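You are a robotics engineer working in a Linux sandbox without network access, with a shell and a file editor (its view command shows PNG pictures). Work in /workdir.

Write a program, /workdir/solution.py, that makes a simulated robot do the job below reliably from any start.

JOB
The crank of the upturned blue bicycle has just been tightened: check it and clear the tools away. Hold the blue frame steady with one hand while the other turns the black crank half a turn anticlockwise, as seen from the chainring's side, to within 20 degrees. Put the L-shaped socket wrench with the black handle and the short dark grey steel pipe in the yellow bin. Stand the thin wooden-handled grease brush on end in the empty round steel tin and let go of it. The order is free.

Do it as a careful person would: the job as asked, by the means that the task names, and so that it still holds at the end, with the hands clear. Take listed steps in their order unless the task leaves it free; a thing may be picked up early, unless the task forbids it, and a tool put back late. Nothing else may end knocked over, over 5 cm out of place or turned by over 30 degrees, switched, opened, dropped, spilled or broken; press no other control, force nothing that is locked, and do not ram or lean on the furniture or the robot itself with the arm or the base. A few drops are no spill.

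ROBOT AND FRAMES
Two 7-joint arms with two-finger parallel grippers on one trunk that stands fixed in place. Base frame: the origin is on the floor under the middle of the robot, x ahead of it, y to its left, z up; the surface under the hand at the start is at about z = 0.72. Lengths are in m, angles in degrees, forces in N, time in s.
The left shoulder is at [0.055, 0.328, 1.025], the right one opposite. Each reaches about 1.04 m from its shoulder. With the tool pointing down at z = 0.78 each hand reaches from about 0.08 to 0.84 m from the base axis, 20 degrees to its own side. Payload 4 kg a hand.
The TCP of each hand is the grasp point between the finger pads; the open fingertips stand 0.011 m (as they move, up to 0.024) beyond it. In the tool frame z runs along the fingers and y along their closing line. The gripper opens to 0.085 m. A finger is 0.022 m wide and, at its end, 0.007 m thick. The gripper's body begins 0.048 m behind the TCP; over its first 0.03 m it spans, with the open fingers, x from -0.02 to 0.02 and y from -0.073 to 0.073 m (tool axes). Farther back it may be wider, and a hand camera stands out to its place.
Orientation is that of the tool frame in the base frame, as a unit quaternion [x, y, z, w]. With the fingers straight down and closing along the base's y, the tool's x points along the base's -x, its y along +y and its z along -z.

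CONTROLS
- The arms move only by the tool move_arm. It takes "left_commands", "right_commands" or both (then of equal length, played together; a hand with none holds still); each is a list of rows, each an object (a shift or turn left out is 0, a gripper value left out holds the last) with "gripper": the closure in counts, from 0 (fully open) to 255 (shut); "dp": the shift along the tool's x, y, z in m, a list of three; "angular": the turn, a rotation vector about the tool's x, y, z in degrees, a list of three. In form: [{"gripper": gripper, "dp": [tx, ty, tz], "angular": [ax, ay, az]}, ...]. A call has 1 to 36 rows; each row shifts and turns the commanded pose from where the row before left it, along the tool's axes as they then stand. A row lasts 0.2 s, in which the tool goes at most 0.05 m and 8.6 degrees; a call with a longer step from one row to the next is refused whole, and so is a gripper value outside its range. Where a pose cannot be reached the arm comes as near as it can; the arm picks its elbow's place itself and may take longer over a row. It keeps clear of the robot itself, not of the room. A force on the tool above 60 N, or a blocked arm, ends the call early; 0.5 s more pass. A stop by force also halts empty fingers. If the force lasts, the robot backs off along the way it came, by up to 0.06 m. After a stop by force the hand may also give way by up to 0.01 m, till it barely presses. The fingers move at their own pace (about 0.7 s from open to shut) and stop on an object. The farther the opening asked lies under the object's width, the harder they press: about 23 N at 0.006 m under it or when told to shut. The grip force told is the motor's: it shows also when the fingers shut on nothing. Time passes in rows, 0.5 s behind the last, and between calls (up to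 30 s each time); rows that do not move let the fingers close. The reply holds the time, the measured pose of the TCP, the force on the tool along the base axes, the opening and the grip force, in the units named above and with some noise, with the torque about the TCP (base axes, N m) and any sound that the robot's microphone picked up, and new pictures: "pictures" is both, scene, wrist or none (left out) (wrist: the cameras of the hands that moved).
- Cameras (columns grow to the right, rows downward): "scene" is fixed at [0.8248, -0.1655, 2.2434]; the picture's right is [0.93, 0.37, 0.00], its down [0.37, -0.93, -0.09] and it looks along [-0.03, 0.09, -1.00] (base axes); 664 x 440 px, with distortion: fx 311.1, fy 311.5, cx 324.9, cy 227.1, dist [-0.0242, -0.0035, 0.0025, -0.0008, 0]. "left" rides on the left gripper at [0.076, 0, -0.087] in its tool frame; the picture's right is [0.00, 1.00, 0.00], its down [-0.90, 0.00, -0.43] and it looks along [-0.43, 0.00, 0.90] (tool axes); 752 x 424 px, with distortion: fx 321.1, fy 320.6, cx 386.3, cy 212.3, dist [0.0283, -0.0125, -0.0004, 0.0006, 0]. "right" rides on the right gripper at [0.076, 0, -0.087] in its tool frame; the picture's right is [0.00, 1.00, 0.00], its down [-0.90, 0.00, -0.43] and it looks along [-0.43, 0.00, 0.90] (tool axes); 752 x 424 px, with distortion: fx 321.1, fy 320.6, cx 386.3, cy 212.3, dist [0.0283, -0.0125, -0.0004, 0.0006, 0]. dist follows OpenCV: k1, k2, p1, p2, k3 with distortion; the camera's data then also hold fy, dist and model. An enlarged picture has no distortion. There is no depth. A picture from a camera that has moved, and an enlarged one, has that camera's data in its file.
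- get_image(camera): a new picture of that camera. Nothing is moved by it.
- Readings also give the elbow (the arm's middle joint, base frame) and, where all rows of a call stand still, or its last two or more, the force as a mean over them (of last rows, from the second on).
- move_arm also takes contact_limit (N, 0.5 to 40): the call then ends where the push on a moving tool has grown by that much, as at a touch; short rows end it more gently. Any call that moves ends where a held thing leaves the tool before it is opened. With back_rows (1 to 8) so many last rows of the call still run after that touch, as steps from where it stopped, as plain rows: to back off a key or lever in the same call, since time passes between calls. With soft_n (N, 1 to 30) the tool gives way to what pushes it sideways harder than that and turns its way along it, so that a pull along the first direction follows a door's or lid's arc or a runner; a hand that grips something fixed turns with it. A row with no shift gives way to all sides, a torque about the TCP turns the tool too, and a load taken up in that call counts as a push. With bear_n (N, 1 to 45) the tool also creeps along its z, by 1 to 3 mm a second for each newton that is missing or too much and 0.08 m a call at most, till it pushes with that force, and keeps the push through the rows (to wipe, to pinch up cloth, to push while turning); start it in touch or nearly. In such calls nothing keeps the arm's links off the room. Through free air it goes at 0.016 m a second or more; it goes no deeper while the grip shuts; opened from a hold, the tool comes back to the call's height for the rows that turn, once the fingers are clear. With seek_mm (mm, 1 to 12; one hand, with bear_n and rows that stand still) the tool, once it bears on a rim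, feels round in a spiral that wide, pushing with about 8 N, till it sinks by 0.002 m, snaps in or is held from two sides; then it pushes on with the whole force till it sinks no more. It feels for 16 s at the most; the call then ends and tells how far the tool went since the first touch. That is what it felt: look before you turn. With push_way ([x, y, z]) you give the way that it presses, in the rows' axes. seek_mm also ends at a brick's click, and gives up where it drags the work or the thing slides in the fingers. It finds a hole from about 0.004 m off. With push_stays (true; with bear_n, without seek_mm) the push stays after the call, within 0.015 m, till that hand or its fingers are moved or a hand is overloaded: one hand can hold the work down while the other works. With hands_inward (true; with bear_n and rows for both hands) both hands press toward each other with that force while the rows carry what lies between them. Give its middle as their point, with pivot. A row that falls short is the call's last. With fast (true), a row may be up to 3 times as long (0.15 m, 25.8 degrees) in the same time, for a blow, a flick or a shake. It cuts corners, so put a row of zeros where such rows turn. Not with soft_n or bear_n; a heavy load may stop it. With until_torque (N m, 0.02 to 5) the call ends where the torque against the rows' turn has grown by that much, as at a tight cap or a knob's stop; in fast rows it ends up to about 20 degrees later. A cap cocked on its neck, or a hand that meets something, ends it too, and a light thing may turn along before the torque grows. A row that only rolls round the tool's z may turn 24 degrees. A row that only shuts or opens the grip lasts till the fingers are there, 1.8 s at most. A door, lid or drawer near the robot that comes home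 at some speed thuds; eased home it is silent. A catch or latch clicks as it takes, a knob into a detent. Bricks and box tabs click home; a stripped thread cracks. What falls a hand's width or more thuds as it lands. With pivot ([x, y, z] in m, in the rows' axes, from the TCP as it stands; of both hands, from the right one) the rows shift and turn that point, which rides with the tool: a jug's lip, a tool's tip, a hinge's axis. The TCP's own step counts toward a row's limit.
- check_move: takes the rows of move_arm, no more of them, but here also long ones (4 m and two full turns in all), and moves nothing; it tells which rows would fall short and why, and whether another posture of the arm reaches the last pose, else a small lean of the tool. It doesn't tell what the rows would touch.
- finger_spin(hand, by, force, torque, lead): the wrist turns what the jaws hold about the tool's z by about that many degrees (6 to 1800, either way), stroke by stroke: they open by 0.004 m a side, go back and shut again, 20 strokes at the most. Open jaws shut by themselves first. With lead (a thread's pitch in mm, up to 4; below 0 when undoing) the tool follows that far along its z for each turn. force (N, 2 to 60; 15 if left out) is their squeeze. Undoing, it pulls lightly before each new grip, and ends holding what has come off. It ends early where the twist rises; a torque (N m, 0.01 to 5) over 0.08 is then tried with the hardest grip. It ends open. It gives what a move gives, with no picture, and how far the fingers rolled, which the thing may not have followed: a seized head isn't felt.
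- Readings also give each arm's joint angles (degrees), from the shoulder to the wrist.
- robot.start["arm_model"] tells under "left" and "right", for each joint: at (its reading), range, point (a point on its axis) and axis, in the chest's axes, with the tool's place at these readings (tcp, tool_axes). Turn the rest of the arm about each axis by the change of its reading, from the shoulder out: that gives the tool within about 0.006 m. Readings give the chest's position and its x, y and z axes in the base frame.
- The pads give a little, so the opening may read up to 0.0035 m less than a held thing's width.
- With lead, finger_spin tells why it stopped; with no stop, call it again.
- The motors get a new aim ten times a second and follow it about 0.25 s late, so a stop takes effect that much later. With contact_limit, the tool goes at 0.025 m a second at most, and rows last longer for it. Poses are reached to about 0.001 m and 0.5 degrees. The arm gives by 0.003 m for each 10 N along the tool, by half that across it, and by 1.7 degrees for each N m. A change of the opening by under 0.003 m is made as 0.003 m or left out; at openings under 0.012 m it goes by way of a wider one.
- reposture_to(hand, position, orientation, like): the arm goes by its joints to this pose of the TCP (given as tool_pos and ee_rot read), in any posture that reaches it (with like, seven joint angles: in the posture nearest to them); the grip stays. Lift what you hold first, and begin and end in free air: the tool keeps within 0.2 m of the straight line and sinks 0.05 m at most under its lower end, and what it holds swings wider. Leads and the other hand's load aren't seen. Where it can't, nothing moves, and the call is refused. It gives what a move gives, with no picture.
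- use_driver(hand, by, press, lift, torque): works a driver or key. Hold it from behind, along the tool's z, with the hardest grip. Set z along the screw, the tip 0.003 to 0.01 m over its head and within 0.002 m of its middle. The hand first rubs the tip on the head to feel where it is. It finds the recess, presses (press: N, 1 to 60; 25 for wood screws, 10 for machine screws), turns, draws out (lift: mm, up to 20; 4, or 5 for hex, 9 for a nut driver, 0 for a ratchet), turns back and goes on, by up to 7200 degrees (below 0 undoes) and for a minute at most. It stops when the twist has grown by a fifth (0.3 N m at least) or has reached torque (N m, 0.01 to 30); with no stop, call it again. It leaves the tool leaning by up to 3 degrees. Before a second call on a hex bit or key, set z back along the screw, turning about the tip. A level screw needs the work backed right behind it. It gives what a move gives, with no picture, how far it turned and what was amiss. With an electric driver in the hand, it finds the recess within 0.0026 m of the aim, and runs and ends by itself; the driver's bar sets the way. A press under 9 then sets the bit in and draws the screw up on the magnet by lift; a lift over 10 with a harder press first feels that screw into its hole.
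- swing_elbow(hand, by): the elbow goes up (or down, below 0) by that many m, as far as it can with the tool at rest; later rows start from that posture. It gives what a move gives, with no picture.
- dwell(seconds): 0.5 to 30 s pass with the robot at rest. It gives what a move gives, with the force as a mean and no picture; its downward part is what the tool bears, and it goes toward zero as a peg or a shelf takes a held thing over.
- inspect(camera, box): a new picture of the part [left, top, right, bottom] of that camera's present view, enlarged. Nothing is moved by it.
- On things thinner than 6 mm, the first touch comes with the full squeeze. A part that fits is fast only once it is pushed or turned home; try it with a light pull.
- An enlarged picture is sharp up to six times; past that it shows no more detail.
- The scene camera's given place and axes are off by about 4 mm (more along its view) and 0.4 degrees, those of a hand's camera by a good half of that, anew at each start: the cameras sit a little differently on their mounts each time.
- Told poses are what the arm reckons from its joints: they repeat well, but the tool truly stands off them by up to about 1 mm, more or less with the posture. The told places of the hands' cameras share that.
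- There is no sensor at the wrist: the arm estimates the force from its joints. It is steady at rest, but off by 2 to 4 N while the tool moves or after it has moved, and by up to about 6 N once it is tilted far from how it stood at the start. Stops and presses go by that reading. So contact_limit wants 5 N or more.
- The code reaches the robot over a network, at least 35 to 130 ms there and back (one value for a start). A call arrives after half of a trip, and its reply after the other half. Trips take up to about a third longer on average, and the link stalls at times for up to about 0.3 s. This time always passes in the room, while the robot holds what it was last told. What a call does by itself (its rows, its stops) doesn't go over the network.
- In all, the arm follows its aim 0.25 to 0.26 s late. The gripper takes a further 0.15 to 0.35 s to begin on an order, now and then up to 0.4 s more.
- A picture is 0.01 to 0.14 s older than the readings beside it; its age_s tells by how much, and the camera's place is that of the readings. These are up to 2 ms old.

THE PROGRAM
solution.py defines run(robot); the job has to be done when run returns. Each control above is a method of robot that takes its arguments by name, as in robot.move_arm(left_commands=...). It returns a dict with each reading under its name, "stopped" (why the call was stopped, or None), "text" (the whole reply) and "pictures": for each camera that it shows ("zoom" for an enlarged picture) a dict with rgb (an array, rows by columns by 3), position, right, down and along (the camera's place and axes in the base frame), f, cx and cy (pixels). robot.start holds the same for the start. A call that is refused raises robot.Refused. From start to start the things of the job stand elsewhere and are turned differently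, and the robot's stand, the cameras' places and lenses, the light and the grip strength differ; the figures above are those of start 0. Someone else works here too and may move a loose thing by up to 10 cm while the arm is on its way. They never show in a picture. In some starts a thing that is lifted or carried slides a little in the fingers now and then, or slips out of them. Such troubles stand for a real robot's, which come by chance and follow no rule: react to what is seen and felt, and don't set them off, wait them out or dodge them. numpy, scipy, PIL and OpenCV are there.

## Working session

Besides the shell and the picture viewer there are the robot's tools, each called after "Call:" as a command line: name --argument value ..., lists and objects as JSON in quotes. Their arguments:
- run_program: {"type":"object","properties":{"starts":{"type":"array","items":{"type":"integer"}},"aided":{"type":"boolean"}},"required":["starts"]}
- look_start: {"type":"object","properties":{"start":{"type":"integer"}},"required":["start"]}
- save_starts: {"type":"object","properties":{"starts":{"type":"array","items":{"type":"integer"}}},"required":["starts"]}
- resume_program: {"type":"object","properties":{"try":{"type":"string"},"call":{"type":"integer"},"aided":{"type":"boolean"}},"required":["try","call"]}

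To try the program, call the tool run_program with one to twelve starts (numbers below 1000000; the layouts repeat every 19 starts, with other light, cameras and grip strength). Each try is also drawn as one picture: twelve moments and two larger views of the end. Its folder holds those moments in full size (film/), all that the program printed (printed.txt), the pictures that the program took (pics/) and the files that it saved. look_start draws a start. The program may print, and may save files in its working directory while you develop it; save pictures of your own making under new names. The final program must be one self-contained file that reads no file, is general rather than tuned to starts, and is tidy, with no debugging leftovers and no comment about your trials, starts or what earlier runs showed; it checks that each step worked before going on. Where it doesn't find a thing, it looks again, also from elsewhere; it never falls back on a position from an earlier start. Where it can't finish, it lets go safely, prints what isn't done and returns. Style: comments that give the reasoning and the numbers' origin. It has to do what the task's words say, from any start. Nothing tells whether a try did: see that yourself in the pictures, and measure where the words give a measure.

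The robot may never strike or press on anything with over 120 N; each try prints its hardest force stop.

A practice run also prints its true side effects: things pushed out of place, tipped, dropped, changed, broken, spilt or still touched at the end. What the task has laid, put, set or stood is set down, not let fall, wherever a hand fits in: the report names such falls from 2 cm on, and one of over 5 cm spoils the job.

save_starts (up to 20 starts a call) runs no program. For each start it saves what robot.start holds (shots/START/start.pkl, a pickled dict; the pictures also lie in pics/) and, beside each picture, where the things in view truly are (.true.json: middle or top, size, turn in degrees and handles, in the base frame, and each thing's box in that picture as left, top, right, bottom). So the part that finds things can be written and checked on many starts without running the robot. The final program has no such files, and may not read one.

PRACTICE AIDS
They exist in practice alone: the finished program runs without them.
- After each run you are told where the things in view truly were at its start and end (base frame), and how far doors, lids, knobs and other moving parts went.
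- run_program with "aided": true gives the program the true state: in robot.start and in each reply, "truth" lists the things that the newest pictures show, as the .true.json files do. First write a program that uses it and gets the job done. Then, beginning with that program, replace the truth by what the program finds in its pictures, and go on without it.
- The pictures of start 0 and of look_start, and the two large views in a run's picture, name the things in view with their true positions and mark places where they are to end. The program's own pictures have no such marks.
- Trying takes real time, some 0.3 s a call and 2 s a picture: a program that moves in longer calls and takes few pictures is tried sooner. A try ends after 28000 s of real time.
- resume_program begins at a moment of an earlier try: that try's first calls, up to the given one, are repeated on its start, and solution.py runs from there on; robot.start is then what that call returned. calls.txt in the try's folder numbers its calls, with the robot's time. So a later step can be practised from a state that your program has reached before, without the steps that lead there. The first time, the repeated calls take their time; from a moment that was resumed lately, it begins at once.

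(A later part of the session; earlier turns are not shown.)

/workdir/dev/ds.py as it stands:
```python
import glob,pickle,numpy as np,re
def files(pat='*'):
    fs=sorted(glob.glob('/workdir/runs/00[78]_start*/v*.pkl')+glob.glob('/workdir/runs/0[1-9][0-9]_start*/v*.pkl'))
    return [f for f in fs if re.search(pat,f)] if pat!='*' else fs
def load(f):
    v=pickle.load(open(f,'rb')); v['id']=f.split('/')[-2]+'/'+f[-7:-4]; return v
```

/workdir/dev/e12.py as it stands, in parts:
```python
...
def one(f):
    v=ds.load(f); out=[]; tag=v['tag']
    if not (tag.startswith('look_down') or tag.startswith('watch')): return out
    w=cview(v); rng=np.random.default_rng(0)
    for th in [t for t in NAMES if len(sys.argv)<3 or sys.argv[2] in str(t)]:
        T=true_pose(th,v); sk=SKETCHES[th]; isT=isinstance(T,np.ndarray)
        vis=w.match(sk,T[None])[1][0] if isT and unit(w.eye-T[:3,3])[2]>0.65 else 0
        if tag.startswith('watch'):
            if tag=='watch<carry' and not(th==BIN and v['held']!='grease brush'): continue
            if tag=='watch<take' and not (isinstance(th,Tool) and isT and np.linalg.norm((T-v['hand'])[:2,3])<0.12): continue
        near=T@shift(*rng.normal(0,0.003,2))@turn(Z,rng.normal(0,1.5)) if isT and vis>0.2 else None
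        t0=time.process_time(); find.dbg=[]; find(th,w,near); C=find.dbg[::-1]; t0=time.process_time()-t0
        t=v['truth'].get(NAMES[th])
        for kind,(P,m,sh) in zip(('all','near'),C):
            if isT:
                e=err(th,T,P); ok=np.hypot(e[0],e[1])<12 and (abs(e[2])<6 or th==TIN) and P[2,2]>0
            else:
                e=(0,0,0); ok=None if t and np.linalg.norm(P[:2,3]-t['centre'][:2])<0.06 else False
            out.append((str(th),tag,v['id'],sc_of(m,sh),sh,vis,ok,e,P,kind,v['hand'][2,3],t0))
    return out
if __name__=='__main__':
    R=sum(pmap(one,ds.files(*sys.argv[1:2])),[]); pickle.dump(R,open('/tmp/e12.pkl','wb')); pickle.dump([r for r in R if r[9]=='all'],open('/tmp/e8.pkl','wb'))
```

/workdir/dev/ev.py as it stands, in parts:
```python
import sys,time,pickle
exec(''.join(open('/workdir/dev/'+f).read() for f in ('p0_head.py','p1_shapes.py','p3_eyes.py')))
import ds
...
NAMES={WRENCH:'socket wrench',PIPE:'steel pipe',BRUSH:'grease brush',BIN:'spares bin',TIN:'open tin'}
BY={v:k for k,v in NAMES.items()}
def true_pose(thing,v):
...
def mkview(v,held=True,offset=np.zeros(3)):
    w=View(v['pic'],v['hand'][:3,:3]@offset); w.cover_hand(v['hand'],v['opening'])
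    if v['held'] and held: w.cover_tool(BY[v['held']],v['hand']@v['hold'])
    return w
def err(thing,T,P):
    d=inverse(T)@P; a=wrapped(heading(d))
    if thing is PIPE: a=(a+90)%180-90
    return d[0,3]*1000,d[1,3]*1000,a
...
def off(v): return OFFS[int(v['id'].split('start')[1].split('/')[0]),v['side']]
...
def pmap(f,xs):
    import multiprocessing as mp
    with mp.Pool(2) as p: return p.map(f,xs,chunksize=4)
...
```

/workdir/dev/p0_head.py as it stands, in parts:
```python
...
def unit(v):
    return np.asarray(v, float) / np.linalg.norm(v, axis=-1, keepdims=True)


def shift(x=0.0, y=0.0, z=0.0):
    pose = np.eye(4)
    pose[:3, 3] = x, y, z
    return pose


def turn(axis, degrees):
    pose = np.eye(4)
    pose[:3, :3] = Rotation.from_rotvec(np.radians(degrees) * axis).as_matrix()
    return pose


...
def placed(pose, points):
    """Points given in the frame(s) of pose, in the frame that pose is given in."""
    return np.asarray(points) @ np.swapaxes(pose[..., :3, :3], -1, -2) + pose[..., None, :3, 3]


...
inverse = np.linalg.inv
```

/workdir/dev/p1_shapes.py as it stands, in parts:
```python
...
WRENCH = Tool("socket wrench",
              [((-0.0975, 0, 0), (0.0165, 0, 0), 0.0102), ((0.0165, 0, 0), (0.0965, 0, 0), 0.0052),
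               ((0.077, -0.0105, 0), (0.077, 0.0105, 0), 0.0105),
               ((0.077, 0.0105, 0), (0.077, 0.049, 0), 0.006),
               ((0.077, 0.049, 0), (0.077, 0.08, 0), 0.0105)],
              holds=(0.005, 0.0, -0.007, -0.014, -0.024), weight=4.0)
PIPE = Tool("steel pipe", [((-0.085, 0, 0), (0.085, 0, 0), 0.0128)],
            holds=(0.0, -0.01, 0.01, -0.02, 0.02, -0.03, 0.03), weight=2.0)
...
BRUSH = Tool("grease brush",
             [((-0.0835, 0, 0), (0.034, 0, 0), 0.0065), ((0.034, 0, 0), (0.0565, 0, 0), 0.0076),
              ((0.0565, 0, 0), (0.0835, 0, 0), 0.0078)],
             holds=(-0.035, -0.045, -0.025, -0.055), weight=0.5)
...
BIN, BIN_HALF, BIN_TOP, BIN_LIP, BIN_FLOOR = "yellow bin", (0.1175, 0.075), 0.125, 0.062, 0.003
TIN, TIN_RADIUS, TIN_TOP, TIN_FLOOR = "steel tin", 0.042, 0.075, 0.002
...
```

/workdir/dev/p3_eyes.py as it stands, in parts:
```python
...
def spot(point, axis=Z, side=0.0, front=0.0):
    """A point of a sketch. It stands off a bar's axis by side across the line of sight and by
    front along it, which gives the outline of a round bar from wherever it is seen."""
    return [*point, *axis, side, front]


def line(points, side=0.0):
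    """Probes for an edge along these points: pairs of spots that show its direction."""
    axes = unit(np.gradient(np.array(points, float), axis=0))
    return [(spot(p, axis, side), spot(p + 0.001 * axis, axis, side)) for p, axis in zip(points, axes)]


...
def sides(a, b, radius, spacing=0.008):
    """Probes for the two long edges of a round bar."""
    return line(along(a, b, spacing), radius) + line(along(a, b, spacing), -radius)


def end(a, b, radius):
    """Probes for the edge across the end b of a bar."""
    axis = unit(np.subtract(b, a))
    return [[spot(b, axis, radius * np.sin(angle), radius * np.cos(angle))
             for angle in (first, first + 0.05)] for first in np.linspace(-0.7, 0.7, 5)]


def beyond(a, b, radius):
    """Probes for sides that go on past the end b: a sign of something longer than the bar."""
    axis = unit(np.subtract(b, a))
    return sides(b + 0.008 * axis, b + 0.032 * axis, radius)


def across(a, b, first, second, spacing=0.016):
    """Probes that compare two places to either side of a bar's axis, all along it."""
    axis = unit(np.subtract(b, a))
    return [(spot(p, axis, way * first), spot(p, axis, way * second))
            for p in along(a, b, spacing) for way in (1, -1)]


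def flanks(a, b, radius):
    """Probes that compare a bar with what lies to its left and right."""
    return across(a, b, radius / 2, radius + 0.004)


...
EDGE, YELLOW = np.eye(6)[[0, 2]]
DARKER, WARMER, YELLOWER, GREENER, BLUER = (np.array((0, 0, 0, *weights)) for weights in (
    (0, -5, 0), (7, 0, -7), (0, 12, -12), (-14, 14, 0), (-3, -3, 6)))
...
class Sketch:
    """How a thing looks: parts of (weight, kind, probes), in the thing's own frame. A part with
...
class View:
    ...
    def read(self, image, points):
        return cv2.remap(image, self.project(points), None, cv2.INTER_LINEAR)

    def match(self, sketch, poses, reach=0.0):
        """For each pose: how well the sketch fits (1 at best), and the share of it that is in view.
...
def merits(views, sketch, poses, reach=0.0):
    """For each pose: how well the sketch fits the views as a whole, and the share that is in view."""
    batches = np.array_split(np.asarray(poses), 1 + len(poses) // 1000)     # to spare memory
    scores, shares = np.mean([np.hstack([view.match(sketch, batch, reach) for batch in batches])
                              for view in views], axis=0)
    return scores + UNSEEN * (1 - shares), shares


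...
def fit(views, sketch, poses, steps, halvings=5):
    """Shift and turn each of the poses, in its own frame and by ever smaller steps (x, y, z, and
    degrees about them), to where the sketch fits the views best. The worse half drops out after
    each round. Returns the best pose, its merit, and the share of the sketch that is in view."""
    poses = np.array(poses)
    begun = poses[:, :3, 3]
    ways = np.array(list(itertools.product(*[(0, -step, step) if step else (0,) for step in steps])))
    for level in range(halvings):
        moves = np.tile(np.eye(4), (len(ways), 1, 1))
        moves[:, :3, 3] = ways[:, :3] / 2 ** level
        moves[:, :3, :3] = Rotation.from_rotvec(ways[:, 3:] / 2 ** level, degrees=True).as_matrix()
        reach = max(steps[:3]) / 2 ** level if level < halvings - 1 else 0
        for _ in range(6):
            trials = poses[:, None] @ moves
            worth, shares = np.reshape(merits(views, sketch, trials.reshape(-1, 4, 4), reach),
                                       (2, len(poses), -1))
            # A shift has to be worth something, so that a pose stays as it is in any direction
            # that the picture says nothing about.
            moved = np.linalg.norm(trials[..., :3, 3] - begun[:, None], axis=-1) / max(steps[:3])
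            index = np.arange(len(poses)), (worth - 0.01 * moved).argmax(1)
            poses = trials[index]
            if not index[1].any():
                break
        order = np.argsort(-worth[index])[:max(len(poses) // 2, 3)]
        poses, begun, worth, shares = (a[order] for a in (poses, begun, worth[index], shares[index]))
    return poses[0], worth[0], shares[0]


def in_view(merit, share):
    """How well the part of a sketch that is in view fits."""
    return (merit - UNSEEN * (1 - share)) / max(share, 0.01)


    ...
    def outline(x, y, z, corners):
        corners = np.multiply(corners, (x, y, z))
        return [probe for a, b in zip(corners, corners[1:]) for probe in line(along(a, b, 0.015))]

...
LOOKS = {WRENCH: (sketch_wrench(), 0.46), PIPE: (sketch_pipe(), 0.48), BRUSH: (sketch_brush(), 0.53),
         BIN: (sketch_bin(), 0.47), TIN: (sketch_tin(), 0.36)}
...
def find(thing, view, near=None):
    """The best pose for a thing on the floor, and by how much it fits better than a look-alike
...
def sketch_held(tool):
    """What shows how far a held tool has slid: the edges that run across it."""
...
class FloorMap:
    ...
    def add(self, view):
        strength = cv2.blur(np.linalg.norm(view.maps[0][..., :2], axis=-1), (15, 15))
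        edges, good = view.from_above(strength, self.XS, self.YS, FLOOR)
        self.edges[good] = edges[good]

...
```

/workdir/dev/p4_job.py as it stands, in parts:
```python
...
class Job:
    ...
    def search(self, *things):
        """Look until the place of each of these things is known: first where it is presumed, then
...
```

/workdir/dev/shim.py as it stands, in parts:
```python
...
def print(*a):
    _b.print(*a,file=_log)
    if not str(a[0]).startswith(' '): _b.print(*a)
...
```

```bash
cd /workdir/dev && cat > ds2.py <<'E'
# views with truth: aided truth where there is some, else the layout's start truth for things not yet touched
import glob,pickle,json,re,os,numpy as np
def layout(n):
    d=json.load(open(f'/workdir/shots/{n%19}/pics/000_scene.true.json'))
    return {t['name']:t for t in (d['things'] if 'things' in d else next(v for v in d.values() if isinstance(v,list)))}
def index(pat='0(1[05-9]|[2-9].)_'):
    out=[]
    for run in sorted(glob.glob('/workdir/runs/0*_start*')):
        if not re.search(pat,run) or not os.path.exists(run+'/log.txt'): continue
        n=int(run.split('start')[1]); L=layout(n); touched=set()
        cur=None
        for ln in open(run+'/log.txt'):
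            m=re.match(r'  plan (socket wrench|steel pipe|grease brush)',ln)
            if m: cur=m.group(1)
            m=re.match(r'  view (\d+) (\S+)',ln)
            if m:
                if m.group(2).startswith('take'): touched.add(cur)
                out.append((run+'/v%03d.pkl'%int(m.group(1)),m.group(2),{k:t for k,t in L.items() if k not in touched},cur))
    return out
def load(e):
    f,tag,L,cur=e
    v=pickle.load(open(f,'rb')); v['id']=f.split('/')[-2]+'/'+f[-7:-4]; v['cur']=cur; v['aided']=bool(v['truth'])
    if not v['truth']: v['truth']=L
    return v
E
cat > e16.py <<'E'
# lateral ambiguity: merit at the true place against the best 5-14 mm aside
from ev import *
import ds2,os
if os.path.exists('/tmp/patch.py'): exec(open('/tmp/patch.py').read())
TH={'w':WRENCH,'p':PIPE,'b':BRUSH}[sys.argv[1]]
def vw(v):
    o=v.get('offset'); return mkview(v,True,o if o is not None and np.any(o) else off(v))
def one(e):
    v=ds2.load(e); T=true_pose(TH,v)
    if not isinstance(T,np.ndarray): return None
    if v['tag'].startswith('watch') and v['cur']!=str(TH): return None
    w=vw(v); sk=LOOKS[TH][0]
    sh=w.match(sk,T[None])[1][0]
    if sh<0.8 or unit(w.eye-T[:3,3])[2]<0.65: return None
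    G=np.array([(x,y,a) for x in np.arange(-4,4.1,2) for y in np.arange(-14,14.1,1) for a in (-2,-1,0,1,2)])
    P=np.array([T@shift(x/1000,y/1000)@turn(Z,a) for x,y,a in G]); m,s=merits([w],sk,P)
    near=np.abs(G[:,1])<=(3 if v['tag'].startswith('watch') else 4)
    i=np.flatnonzero(near)[m[near].argmax()]; far=np.abs(G[:,1]-G[i,1])>=5; j=np.flatnonzero(far)[m[far].argmax()]
    return v['id'],v['tag'][:5],round(v['hand'][2,3],2),in_view(m[i],s[i]),m[i]-m[j],G[i],G[j]
if __name__=='__main__':
    E=[e for e in ds2.index() if e[1] in('look_down<search','watch<take','look_down<survey','look_down<locate') and str(TH) in e[2]]
    R=[r for r in pmap(one,E) if r]
    for k in ('look_','watch'):
        g=[r for r in R if r[1]==k and r[3]>0.35]
        print(k,len(g),'sc',np.percentile([r[3] for r in g],[0,5,50]).round(2),'margin',np.percentile([r[4] for r in g],[0,5,20,50]).round(2),'y',np.percentile([r[5][1] for r in g],[5,50,95]))
        for r in sorted(g,key=lambda r:r[4])[:7]: print('   ',r[0],r[2],round(r[3],2),round(r[4],2),r[5],r[6])
E
rm -f /tmp/patch.py; time python3 e16.py w; python3 e16.py p; python3 e16.py b
```

```text
look_ 40 sc [0.47 0.56 0.63] margin [-0.07  0.02  0.13  0.34] y [-1.  1.  3.]
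    020_start76/010 1.04 0.47 -0.07 [ 4.  4. -1.] [ 4. 12.  0.]
    020_start76/026 1.1 0.58 0.01 [0. 1. 0.] [ 0. 11.  0.]
    020_start76/019 1.1 0.6 0.02 [0. 1. 0.] [ 0. 11.  0.]
    020_start76/023 1.1 0.6 0.02 [0. 1. 0.] [ 0. 10.  0.]
    020_start76/009 1.04 0.61 0.11 [0. 1. 0.] [ 0. 10.  0.]
    016_start0/010 1.04 0.58 0.11 [4. 3. 0.] [4. 9. 2.]
    017_start6/010 1.04 0.57 0.12 [0. 1. 0.] [2. 8. 2.]
watch 112 sc [0.46 0.49 0.6 ] margin [-0.05 -0.    0.22  0.33] y [-1.  1.  2.]
    020_start76/021 0.91 0.54 -0.05 [0. 1. 0.] [ 0. 10.  0.]
    020_start76/020 0.91 0.54 -0.04 [0. 1. 0.] [ 0. 10.  0.]
    020_start76/024 0.9 0.54 -0.04 [0. 1. 0.] [ 0. 10.  0.]
    020_start76/016 0.9 0.52 -0.02 [0. 0. 0.] [0. 9. 0.]
    015_start76/017 0.9 0.55 -0.01 [0. 0. 0.] [0. 9. 0.]
    020_start76/017 0.9 0.54 -0.01 [0. 0. 0.] [ 0. 10.  0.]
    020_start76/018 0.79 0.5 0.01 [0. 0. 0.] [0. 9. 0.]
look_ 35 sc [0.53 0.53 0.63] margin [0.18 0.22 0.31 0.37] y [-3. -1.  1.]
    016_start1/009 1.04 0.53 0.18 [0. 0. 0.] [ 0. -5.  0.]
    020_start76/023 1.1 0.57 0.2 [ 0. -1.  0.] [  0. -13.  -1.]
    020_start76/009 1.04 0.57 0.22 [ 0. -1. -1.] [  0. -13.  -1.]
    020_start76/026 1.1 0.59 0.24 [ 0. -1. -1.] [  0. -13.  -1.]
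    019_start36/009 1.04 0.53 0.25 [-2.  0. -1.] [-2. -5.  2.]
    020_start76/019 1.1 0.61 0.26 [ 0. -1. -1.] [  0. -13.  -1.]
    019_start61/009 1.04 0.54 0.3 [ 0. -1. -1.] [0. 4. 2.]
watch 104 sc [0.5  0.53 0.61] margin [0.25 0.26 0.31 0.36] y [-2. -1.  1.]
    020_start76/039 0.9 0.57 0.25 [ 2.  0. -1.] [ -2. -11.  -1.]
    015_start76/025 0.79 0.51 0.25 [ 0.  0. -1.] [  0. -12.  -1.]
    018_start18/017 0.79 0.54 0.25 [ 0.  0. -1.] [-2. -5.  2.]
    019_start61/017 0.79 0.5 0.25 [ 0. -2.  0.] [ 0. -7. -1.]
    016_start1/016 0.91 0.6 0.26 [ 0. -1.  0.] [ 0. -7.  0.]
    010_start18/017 0.79 0.53 0.26 [ 0.  0. -1.] [-2. -5.  2.]
    020_start88/024 0.79 0.57 0.27 [ 0. -1.  0.] [-2. -6.  0.]
look_ 160 sc [0.58 0.61 0.69] margin [0.01 0.07 0.13 0.19] y [-4. -1.  3.]
    019_start38/011 1.02 0.67 0.01 [-2. -3.  0.] [-2.  2.  0.]
    016_start1/009 1.04 0.58 0.03 [-2.  4.  0.] [-4. -1.  1.]
    018_start14/007 1.17 0.58 0.03 [ 0. -2.  0.] [-2.  3. -1.]
    018_start14/020 1.12 0.62 0.03 [ 0. -2.  0.] [-2.  3. -1.]
    015_start75/008 1.17 0.6 0.04 [ 0. -1.  1.] [-2.  4. -1.]
    010_start17/008 1.17 0.69 0.05 [-2. -3.  0.] [-2.  2.  1.]
    017_start7/015 1.12 0.66 0.06 [ 2. -2.  0.] [2. 3. 0.]
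watch 108 sc [0.37 0.67 0.73] margin [0.12 0.24 0.27 0.3 ] y [-1.  0.  3.]
    019_start41/024 0.79 0.37 0.12 [0. 2. 0.] [2. 7. 1.]
    010_start14/023 0.9 0.65 0.16 [2. 3. 0.] [-2. -2. -1.]
    018_start14/022 0.9 0.67 0.18 [2. 3. 1.] [-2. -2. -1.]
    018_start14/021 0.9 0.66 0.18 [2. 3. 1.] [-2. -2. -1.]
    018_start12/023 0.79 0.64 0.23 [-4.  0. -1.] [0. 5. 2.]
    015_start51/031 0.91 0.71 0.24 [-2.  1.  0.] [-2.  6.  2.]
    020_start76/051 0.91 0.69 0.24 [-2.  1.  0.] [-2. -4. -2.]
real	0m7.565s
user	0m12.617s
sys	0m1.856s
```

```bash
cd /workdir/dev && cat > e17.py <<'E'
from ev import *
import ds2
ims=[]
for f in ('020_start76/v018','020_start76/v021','020_start76/v010','018_start14/v011','019_start61/v011','017_start4/v011'):
    e=[e for e in ds2.index() if f in e[0]][0]; v=ds2.load(e); T=true_pose(WRENCH,v); w=mkview(v,True,v['offset'])
    xs,ys=np.arange(-0.105,0.11,0.0003),np.arange(0.095,-0.025,-0.0003)
    P=placed(T,np.stack([*np.meshgrid(xs,ys),np.full((len(ys),len(xs)),0.006)],-1).reshape(-1,3)).reshape(len(ys),len(xs),3)
    im=w.read(v['pic']['rgb'],P)[...,::-1].copy()
    for y in np.arange(-0.02,0.091,0.01): r=int((0.095-y)/0.0003); cv2.line(im,(690,r),(716,r),(0,0,255),1); cv2.putText(im,'%d'%round(y*1000),(665,r+4),0,0.35,(0,0,255),1)
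    cv2.putText(im,f+' '+v['tag'],(5,15),0,0.5,(0,0,255),1); ims.append(im)
cv2.imwrite('../v/show.png',np.vstack([np.hstack(ims[i:i+2]) for i in range(0,len(ims),2)]))
E
python3 e17.py
```

```text
(no output)
```

View /workdir/v/show.png

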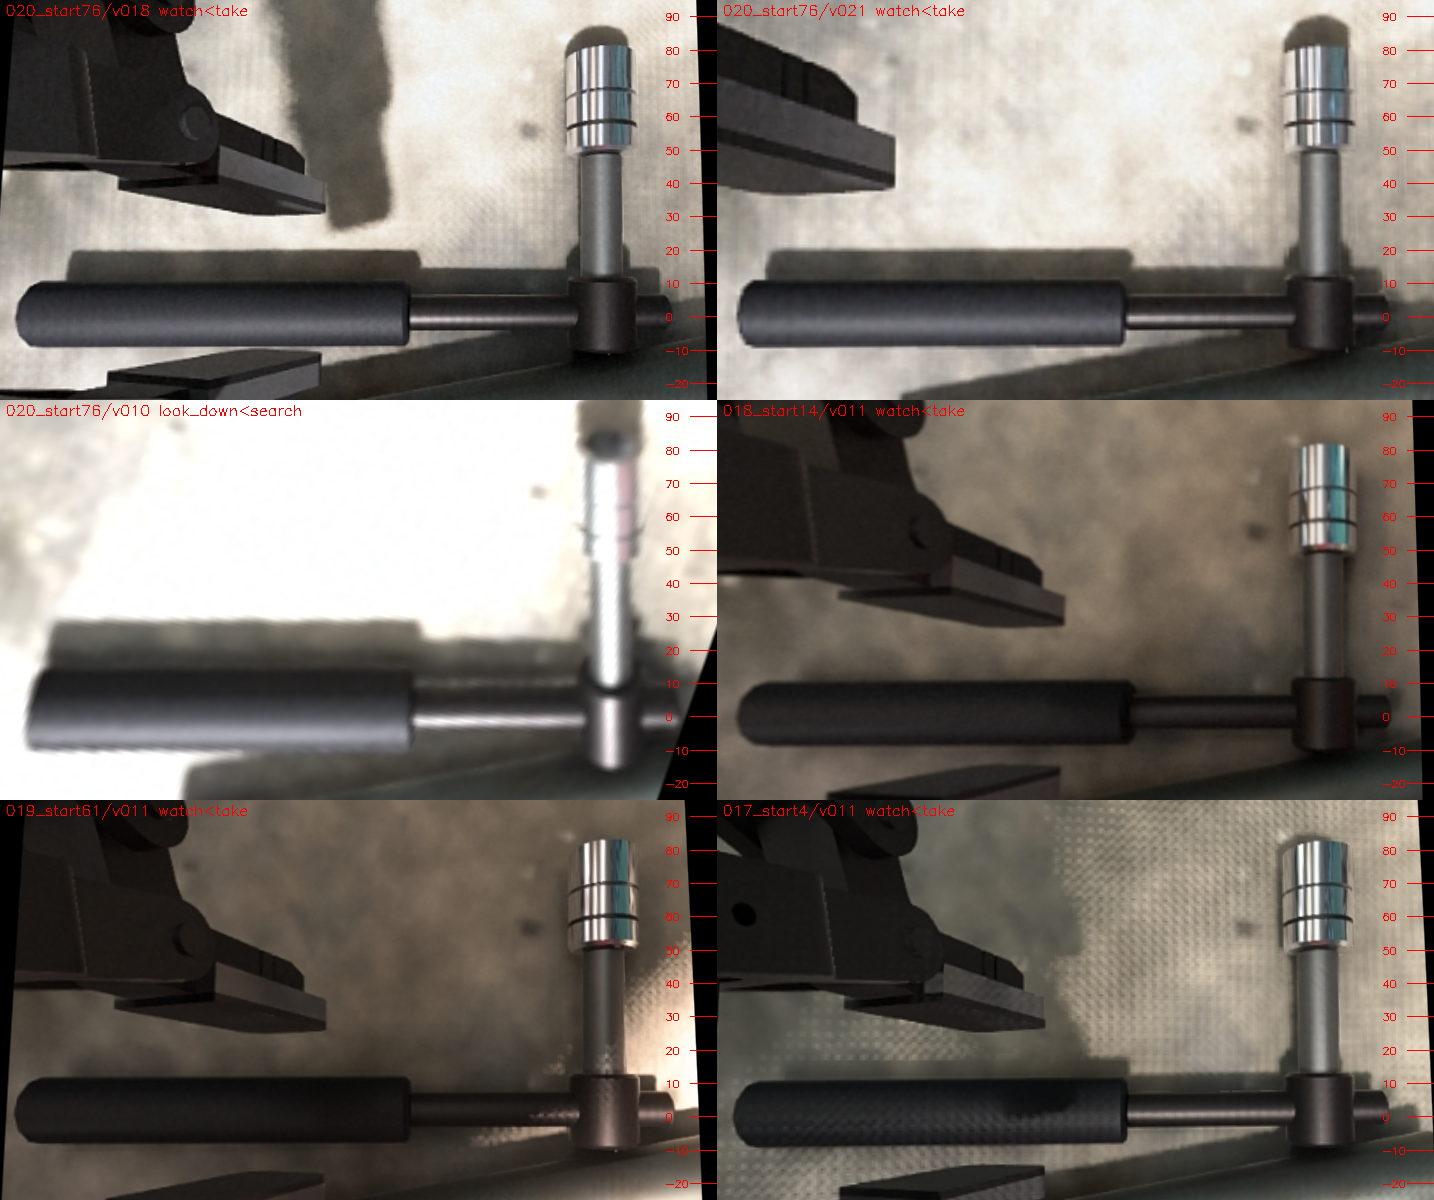

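```bash
cd /workdir/dev && for cfg in "1.5,0,0,1" "1.5,1,0,1" "1.5,1,0,2" "1.5,1,1.5,2" "2,1,1,3"; do cat > /tmp/patch.py <<E
def sk2(wb,wh,wu,g):
    (butt, neck, radius), (_, _, thin), _, shank, socket = WRENCH.bars
    handle, shaft = (neck, butt, radius), (neck, (0.066, 0, 0), thin)
    steps=[(spot((0.077+dx, a, 0.005)), spot((0.077+dx, b, 0.005))) for a,b in ((0.006,0.016),) for dx in (-0.002,0.002)]
    parts=[(2.5, EDGE, sides(*handle)), (1.5, EDGE, sides(*shaft)),
                  (1.5, EDGE, sides(*shank)), (1, EDGE, sides(*socket)),
                  (0.6, EDGE, end(*handle)), (0.4, EDGE, end(*socket)),
                  (1.5, DARKER / 2, flanks(*handle) + flanks(*shaft)),
                  (-1, EDGE, beyond(*handle)), (-1, EDGE, sides(*shaft[:2], radius)),
                  (-2, YELLOW, across(neck, butt, 0.003, 0)),(wb, BLUER*g, flanks(*handle))]
    if wh: parts.append((wh,DARKER,steps))
    if wu: parts.append((-wu,BLUER*g,across(neck,butt,0.0,0.007)))
    return Sketch(*parts)
LOOKS[WRENCH]=(sk2($cfg),0.46)
E
echo "== $cfg"; python3 e16.py w | grep -A3 "^[lw]" | grep -v '^--'; done
```

```text
== 1.5,0,0,1
look_ 40 sc [0.43 0.53 0.63] margin [0.   0.13 0.18 0.32] y [-1.  1.  3.]
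    020_start76/010 1.04 0.43 0.0 [ 4.  4. -1.] [ 2. -2.  0.]
    020_start76/026 1.1 0.59 0.12 [0. 1. 0.] [ 0. 11.  0.]
    020_start76/023 1.1 0.6 0.13 [0. 1. 0.] [ 0. 10.  0.]
watch 112 sc [0.46 0.51 0.61] margin [0.06 0.09 0.23 0.32] y [-1.  1.  2.]
    020_start76/021 0.91 0.55 0.06 [0. 1. 0.] [ 0. 10.  0.]
    020_start76/020 0.91 0.55 0.07 [0. 1. 0.] [ 0. 10.  0.]
    020_start76/024 0.9 0.55 0.07 [0. 1. 0.] [ 0. 10.  0.]
== 1.5,1,0,1
look_ 40 sc [0.47 0.57 0.66] margin [0.01 0.13 0.18 0.37] y [-1.  1.  3.]
    020_start76/010 1.04 0.47 0.01 [ 4.  4. -1.] [ 2. -2.  0.]
    020_start95/010 1.04 0.57 0.12 [4. 0. 0.] [0. 5. 0.]
    016_start0/010 1.04 0.62 0.13 [4. 3. 0.] [ 4.  8. -1.]
watch 112 sc [0.5  0.56 0.64] margin [0.11 0.14 0.24 0.33] y [-1.  1.  2.]
    020_start76/025 0.79 0.54 0.11 [0. 0. 0.] [-2.  5.  1.]
    020_start76/021 0.91 0.59 0.12 [0. 1. 0.] [ 0. 10.  0.]
    020_start76/028 0.79 0.56 0.13 [0. 0. 0.] [0. 5. 0.]
== 1.5,1,0,2
look_ 40 sc [0.51 0.6  0.69] margin [0.01 0.13 0.19 0.37] y [-1.  1.  3.]
    020_start76/010 1.04 0.51 0.01 [ 2. -2.  0.] [4. 3. 0.]
    020_start95/010 1.04 0.6 0.12 [4. 0. 0.] [0. 5. 0.]
    016_start0/010 1.04 0.65 0.13 [4. 3. 0.] [ 4.  8. -1.]
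watch 112 sc [0.52 0.58 0.67] margin [0.1  0.15 0.25 0.34] y [-1.  1.  2.]
    020_start76/025 0.79 0.56 0.1 [0. 0. 0.] [-2.  5.  1.]
    020_start76/028 0.79 0.58 0.11 [0. 0. 0.] [0. 5. 1.]
    020_start76/016 0.9 0.61 0.13 [0. 0. 0.] [0. 5. 1.]
== 1.5,1,1.5,2
look_ 40 sc [0.45 0.58 0.67] margin [0.   0.17 0.24 0.4 ] y [-1.  1.  3.]
    020_start76/010 1.04 0.45 0.0 [ 2. -2.  0.] [4. 3. 0.]
    020_start95/010 1.04 0.58 0.16 [4. 0. 0.] [0. 5. 0.]
    016_start0/010 1.04 0.63 0.17 [4. 3. 0.] [ 4.  8. -1.]
watch 112 sc [0.49 0.56 0.66] margin [0.16 0.19 0.3  0.4 ] y [-1.  1.  2.]
    020_start76/025 0.79 0.54 0.16 [0. 0. 0.] [0. 5. 1.]
    020_start76/028 0.79 0.57 0.18 [0. 0. 0.] [0. 5. 1.]
    020_start76/018 0.79 0.56 0.18 [0. 0. 0.] [0. 5. 1.]
== 2,1,1,3
look_ 40 sc [0.5  0.6  0.69] margin [0.   0.15 0.21 0.38] y [-1.  1.  3.]
    020_start76/010 1.04 0.5 0.0 [ 2. -2.  0.] [4. 3. 0.]
    020_start95/010 1.04 0.61 0.14 [4. 0. 0.] [0. 5. 0.]
    016_start0/010 1.04 0.66 0.15 [4. 3. 0.] [ 4.  8. -1.]
watch 112 sc [0.5  0.58 0.69] margin [0.13 0.19 0.29 0.37] y [-1.  1.  2.]
    020_start76/025 0.79 0.56 0.13 [0. 0. 0.] [0. 5. 1.]
    020_start76/028 0.79 0.59 0.14 [0. 0. 0.] [0. 5. 1.]
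    020_start76/018 0.79 0.58 0.15 [0. 0. 0.] [0. 5. 1.]
```

```bash
cd /workdir/dev && python3 - <<'E'
def sub(path, pairs):
    s=open(path).read()
    for a,b in pairs:
        assert s.count(a)==1,(path,a,s.count(a))
        s=s.replace(a,b)
    open(path,'w').write(s)
sub('p3_eyes.py',[
('''    handle, shaft = (neck, butt, radius), (neck, (0.066, 0, 0), thin)
''','''    handle, shaft = (neck, butt, radius), (neck, (0.066, 0, 0), thin)
    # A hard shadow has the same outline. But the handle is bluish all across, and the head is
    # darker than the shank.
    head = [(spot((x, 0.006, 0.005)), spot((x, 0.016, 0.005))) for x in (0.075, 0.079)]
'''),
('''                  (1.5, DARKER / 2, flanks(*handle) + flanks(*shaft)),
''','''                  (1.5, DARKER / 2, flanks(*handle) + flanks(*shaft)), (1, DARKER, head),
                  (1.5, 2 * BLUER, flanks(*handle)), (-1, 2 * BLUER, across(neck, butt, 0, 0.007)),
'''),
('''            moved = np.linalg.norm(trials[..., :3, 3] - begun[:, None], axis=-1) / max(steps[:3])
''','''            moved = np.abs((inverse(begun)[:, None] @ trials)[..., :3, 3]).sum(-1) / max(steps[:3])
'''),
('''    poses = np.array(poses)
    begun = poses[:, :3, 3]
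''','''    poses = begun = np.array(poses)
'''),
])
E
cat > e18.py <<'E'
from ev import *
import ds2,builtins
print_=print
def print(*a): pass
find.__globals__['print']=print
TH={'w':WRENCH,'p':PIPE,'b':BRUSH,'B':BIN,'t':TIN}[sys.argv[1]]
def one(e):
    v=ds2.load(e); T=true_pose(TH,v); o=v.get('offset'); w=mkview(v,True,o if o is not None and np.any(o) else off(v))
    if v['tag'].startswith('watch') and v['cur']!=str(TH): return []
    isT=isinstance(T,np.ndarray); sk=LOOKS[TH][0]; rng=np.random.default_rng(1)
    vis=w.match(sk,T[None])[1][0] if isT and unit(w.eye-T[:3,3])[2]>0.65 else 0
    near=T@shift(*rng.normal(0,0.003,2))@turn(Z,rng.normal(0,1.5)) if vis>0.2 else None
    find.dbg=[]; find(TH,w,near); out=[]
    for kind,(P,m,sh) in zip(('all','near'),find.dbg):
        e=err(TH,T,P) if isT else (99,99,99); ok=np.hypot(e[0],e[1])<14 and (abs(e[2])<6 or TH==TIN) and P[2,2]>0
        out.append((v['id'],v['tag'],kind,in_view(m,sh),sh,vis,ok,np.round(e,1),P[:2,3].round(2).tolist()))
    return out
if __name__=='__main__':
    tags=('look_down<search','watch<take') if len(sys.argv)<3 else sys.argv[2:]
    E=[e for e in ds2.index() if e[1].startswith(tuple(tags)) and NAMES[TH] in e[2]]
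    R=sum(pmap(one,E),[]); f=lambda x:round(float(x),2)
    A=[r for r in R if r[2]=='all' and r[4]>0.85]
    T=sorted([r for r in A if r[6]],key=lambda r:r[3]); F=sorted([r for r in A if not r[6]],key=lambda r:-r[3])
    print_('true',len(T),[(r[0],f(r[3])) for r in T[:5]]); print_('false',len(F),[(r[0],f(r[3]),r[8]) for r in F[:6]])
    print_('missed',[(r[0],f(r[3]),r[7]) for r in R if r[2]=='all' and r[5]>0.97 and not r[6]])
    for tag in sorted({r[1] for r in R}):
        g=[r for r in R if r[1]==tag and r[2]=='near' and r[5]>(0.8 if tag.startswith('look') else 0)]
        if not g: continue
        e=np.abs([r[7] for r in g]); print_(tag,len(g),'sc',np.percentile([r[3] for r in g],[0,5,50]).round(2),'e95',np.percentile(e,95,axis=0).round(1),'max',e.max(0),[g[k][0] for k in e.argmax(0)])
E
rm /tmp/patch.py; time python3 e18.py w; time python3 e18.py B carry
```

```text
true 151 [('020_start76/010', 0.49), ('020_start76/025', 0.58), ('020_start76/018', 0.58), ('019_start54/009', 0.58), ('015_start54/017', 0.59)]
false 82 [('010_start11/008', 0.45, [0.18, 0.34]), ('018_start11/007', 0.45, [0.18, 0.34]), ('015_start88/008', 0.43, [0.17, 0.33]), ('010_start16/008', 0.43, [0.17, 0.32]), ('018_start16/007', 0.43, [0.17, 0.34]), ('010_start12/008', 0.43, [0.18, 0.22])]
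missed []
look_down<search 40 sc [0.48 0.65 0.7 ] e95 [4.8 3.  0.8] max [6.7 3.8 2.2] ['020_start95/010', '020_start76/010', '016_start1/009']
watch<take 112 sc [0.57 0.62 0.76] e95 [3.5 1.8 0.6] max [4.2 2.5 0.9] ['015_start41/017', '010_start13/009', '016_start1/010']
true 0 []
false 0 []
missed []
carry<_c 39 sc [0.29 0.33 0.68] e95 [4.  2.  0.7] max [7.7 2.4 1.5] ['020_start81/020', '020_start81/020', '020_start95/019']
carry<lay_in_bin 131 sc [0.45 0.63 0.73] e95 [3.4 2.5 0.7] max [4.6 4.7 1.8] ['010_start14/012', '017_start2/019', '015_start36/020']
carry<stand_in_tin 4 sc [0.66 0.69 0.86] e95 [1.5 4.9 0.6] max [1.5 5.1 0.6] ['018_start13/025', '018_start12/027', '018_start13/025']
real	3m3.517s
user	5m47.005s
sys	0m13.885s

real	1m10.760s
user	2m12.168s
sys	0m6.769s
```

```bash
cd /workdir/dev && cat > e19.py <<'E'
# 2-DOF (slide, pitch) of held tools against the hold at the grasp
from ev import *
import ds2,collections
if __import__('os').path.exists('/tmp/patch.py'): exec(open('/tmp/patch.py').read())
def grid(tool,w,hand,hold):
    grip=inverse(hold)[:3,3]; # TCP in the tool frame
    px=grip[0]-grip[2]*inverse(hold)[0,2]/inverse(hold)[2,2]
    G=np.array([(s,p) for s in np.arange(-20,20.1,1) for p in np.arange(-16,16.1,1)])
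    H=np.array([hold@shift(px)@turn(Y,p)@shift(s/1000-px) for s,p in G])
    m,sh=merits([w],sketch_held(tool),hand@H,0.002)
    return G,m,sh
def one(es):
    out=[]; first=None
    for e in es:
        v=ds2.load(e)
        if not v['held']: continue
        tool=BY[v['held']]
        if v['tag'].startswith('take'): first=v['hold']
        if first is None: continue
        o=v.get('offset'); w=mkview(v,False,o if o is not None and np.any(o) else off(v))
        G,m,sh=grid(tool,w,v['hand'],first); i=m.argmax(); z=np.flatnonzero((G==0).all(1))[0]; p0=np.flatnonzero(G[:,1]==0); j=p0[m[p0].argmax()]
        out.append((v['held'],v['id'],v['tag'][:4],G[i],m[i],m[z],G[j][0],m[j],first[0,0]>0))
    return out
if __name__=='__main__':
    D=collections.defaultdict(list)
    for e in ds2.index('0(1[5-9]|[2-9].)_'):
        if e[1].startswith(('take','carry','look_down<stand')): D[e[0][:-9]].append(e)
    R=sum(pmap(one,list(D.values())),[]); pickle.dump(R,open('/tmp/e19.pkl','wb'))
    for t in ('grease brush','steel pipe','socket wrench'):
        g=[r for r in R if r[0]==t]; a=np.array([r[3] for r in g])
        print(t,len(g),'slide',np.percentile(a[:,0],[0,5,50,95,100]),'pitch',np.percentile(a[:,1],[0,5,50,95,100]),'best',np.percentile([r[4] for r in g],[0,5,50]).round(2),'gain',np.percentile([r[4]-r[5] for r in g],[50,80,95]).round(2))
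        for r in sorted(g,key=lambda r:r[5]-r[4])[:12]: print('   ',r[1],r[2],r[3],'best %.2f zero %.2f slideonly %d %.2f'%r[4:8],r[8])
E
time python3 e19.py
```

```text
grease brush 146 slide [-6. -5. -1.  3.  7.] pitch [-15.    -9.75  -3.     3.75   8.  ] best [0.33 0.5  0.61] gain [0.06 0.13 0.25]
    020_start67/049 carr [1. 8.] best 0.57 zero 0.22 slideonly -6 0.50 True
    019_start34/029 take [ 2. -4.] best 0.53 zero 0.21 slideonly 5 0.50 True
    018_start16/023 take [6. 7.] best 0.55 zero 0.24 slideonly 4 0.47 True
    019_start34/031 carr [7. 3.] best 0.60 zero 0.30 slideonly 4 0.57 True
    018_start16/024 look [ 1. -4.] best 0.50 zero 0.23 slideonly 4 0.44 True
    017_start6/036 carr [1. 2.] best 0.62 zero 0.35 slideonly -5 0.59 False
    020_start67/048 look [1. 7.] best 0.61 zero 0.35 slideonly -5 0.56 True
    018_start16/025 carr [ 1. -4.] best 0.50 zero 0.24 slideonly 4 0.45 True
    017_start6/035 look [2. 2.] best 0.62 zero 0.38 slideonly -4 0.50 False
    017_start3/022 take [  0. -10.] best 0.54 zero 0.33 slideonly 4 0.47 True
    017_start7/026 look [-5. -7.] best 0.64 zero 0.44 slideonly -2 0.55 True
    019_start34/030 look [ 2. -1.] best 0.63 zero 0.44 slideonly 3 0.62 True
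steel pipe 120 slide [-3.   -2.05  0.    2.   10.  ] pitch [-16.    -4.05   0.     4.05  12.  ] best [0.36 0.44 0.51] gain [0.06 0.22 0.31]
    016_start0/026 carr [-3.  2.] best 0.59 zero 0.19 slideonly -3 0.51 True
    016_start0/025 carr [-3.  3.] best 0.59 zero 0.19 slideonly -4 0.53 True
    015_start41/027 carr [-1.  1.] best 0.55 zero 0.21 slideonly -1 0.54 False
    015_start36/027 carr [ 9. 12.] best 0.50 zero 0.17 slideonly 10 0.39 False
    020_start81/037 carr [-1.  2.] best 0.52 zero 0.20 slideonly -2 0.41 True
    016_start0/024 take [-3.  1.] best 0.55 zero 0.23 slideonly -3 0.52 True
    020_start81/038 carr [-1.  2.] best 0.54 zero 0.23 slideonly -2 0.43 True
    019_start38/024 carr [2. 3.] best 0.51 zero 0.20 slideonly 1 0.50 True
    015_start75/026 take [-2. -2.] best 0.49 zero 0.18 slideonly -2 0.39 False
    015_start36/029 carr [10.  6.] best 0.50 zero 0.19 slideonly 10 0.47 False
    015_start41/026 take [-1.  1.] best 0.53 zero 0.22 slideonly -1 0.51 False
    017_start6/021 carr [-2. -5.] best 0.51 zero 0.21 slideonly -1 0.48 True
socket wrench 134 slide [-3. -3.  1.  5.  7.] pitch [-13.  -6.   2.  10.  11.] best [0.52 0.57 0.75] gain [0.12 0.22 0.42]
    020_start76/036 carr [ 3. -6.] best 0.76 zero 0.19 slideonly 4 0.74 True
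    020_start76/035 take [4. 3.] best 0.74 zero 0.19 slideonly 3 0.71 True
    020_start76/037 carr [ 3. -5.] best 0.75 zero 0.23 slideonly 4 0.71 True
    017_start8/026 carr [ 5. 10.] best 0.67 zero 0.21 slideonly -8 0.45 False
    017_start8/025 carr [ 5. 10.] best 0.69 zero 0.22 slideonly -8 0.45 False
    020_start81/020 carr [ 1. -7.] best 0.69 zero 0.23 slideonly 3 0.61 True
    018_start14/013 carr [-3.  2.] best 0.74 zero 0.31 slideonly -3 0.72 True
    020_start81/019 carr [  1. -11.] best 0.71 zero 0.30 slideonly 2 0.61 True
    020_start81/021 carr [ 1. -6.] best 0.67 zero 0.27 slideonly 2 0.61 True
    020_start81/023 carr [ 1. -5.] best 0.66 zero 0.28 slideonly 2 0.59 True
    020_start81/022 carr [ 1. -4.] best 0.67 zero 0.29 slideonly 2 0.60 True
    018_start14/012 take [-2.  5.] best 0.65 zero 0.30 slideonly -3 0.63 True
real	0m13.656s
user	0m23.179s
sys	0m0.738s
```

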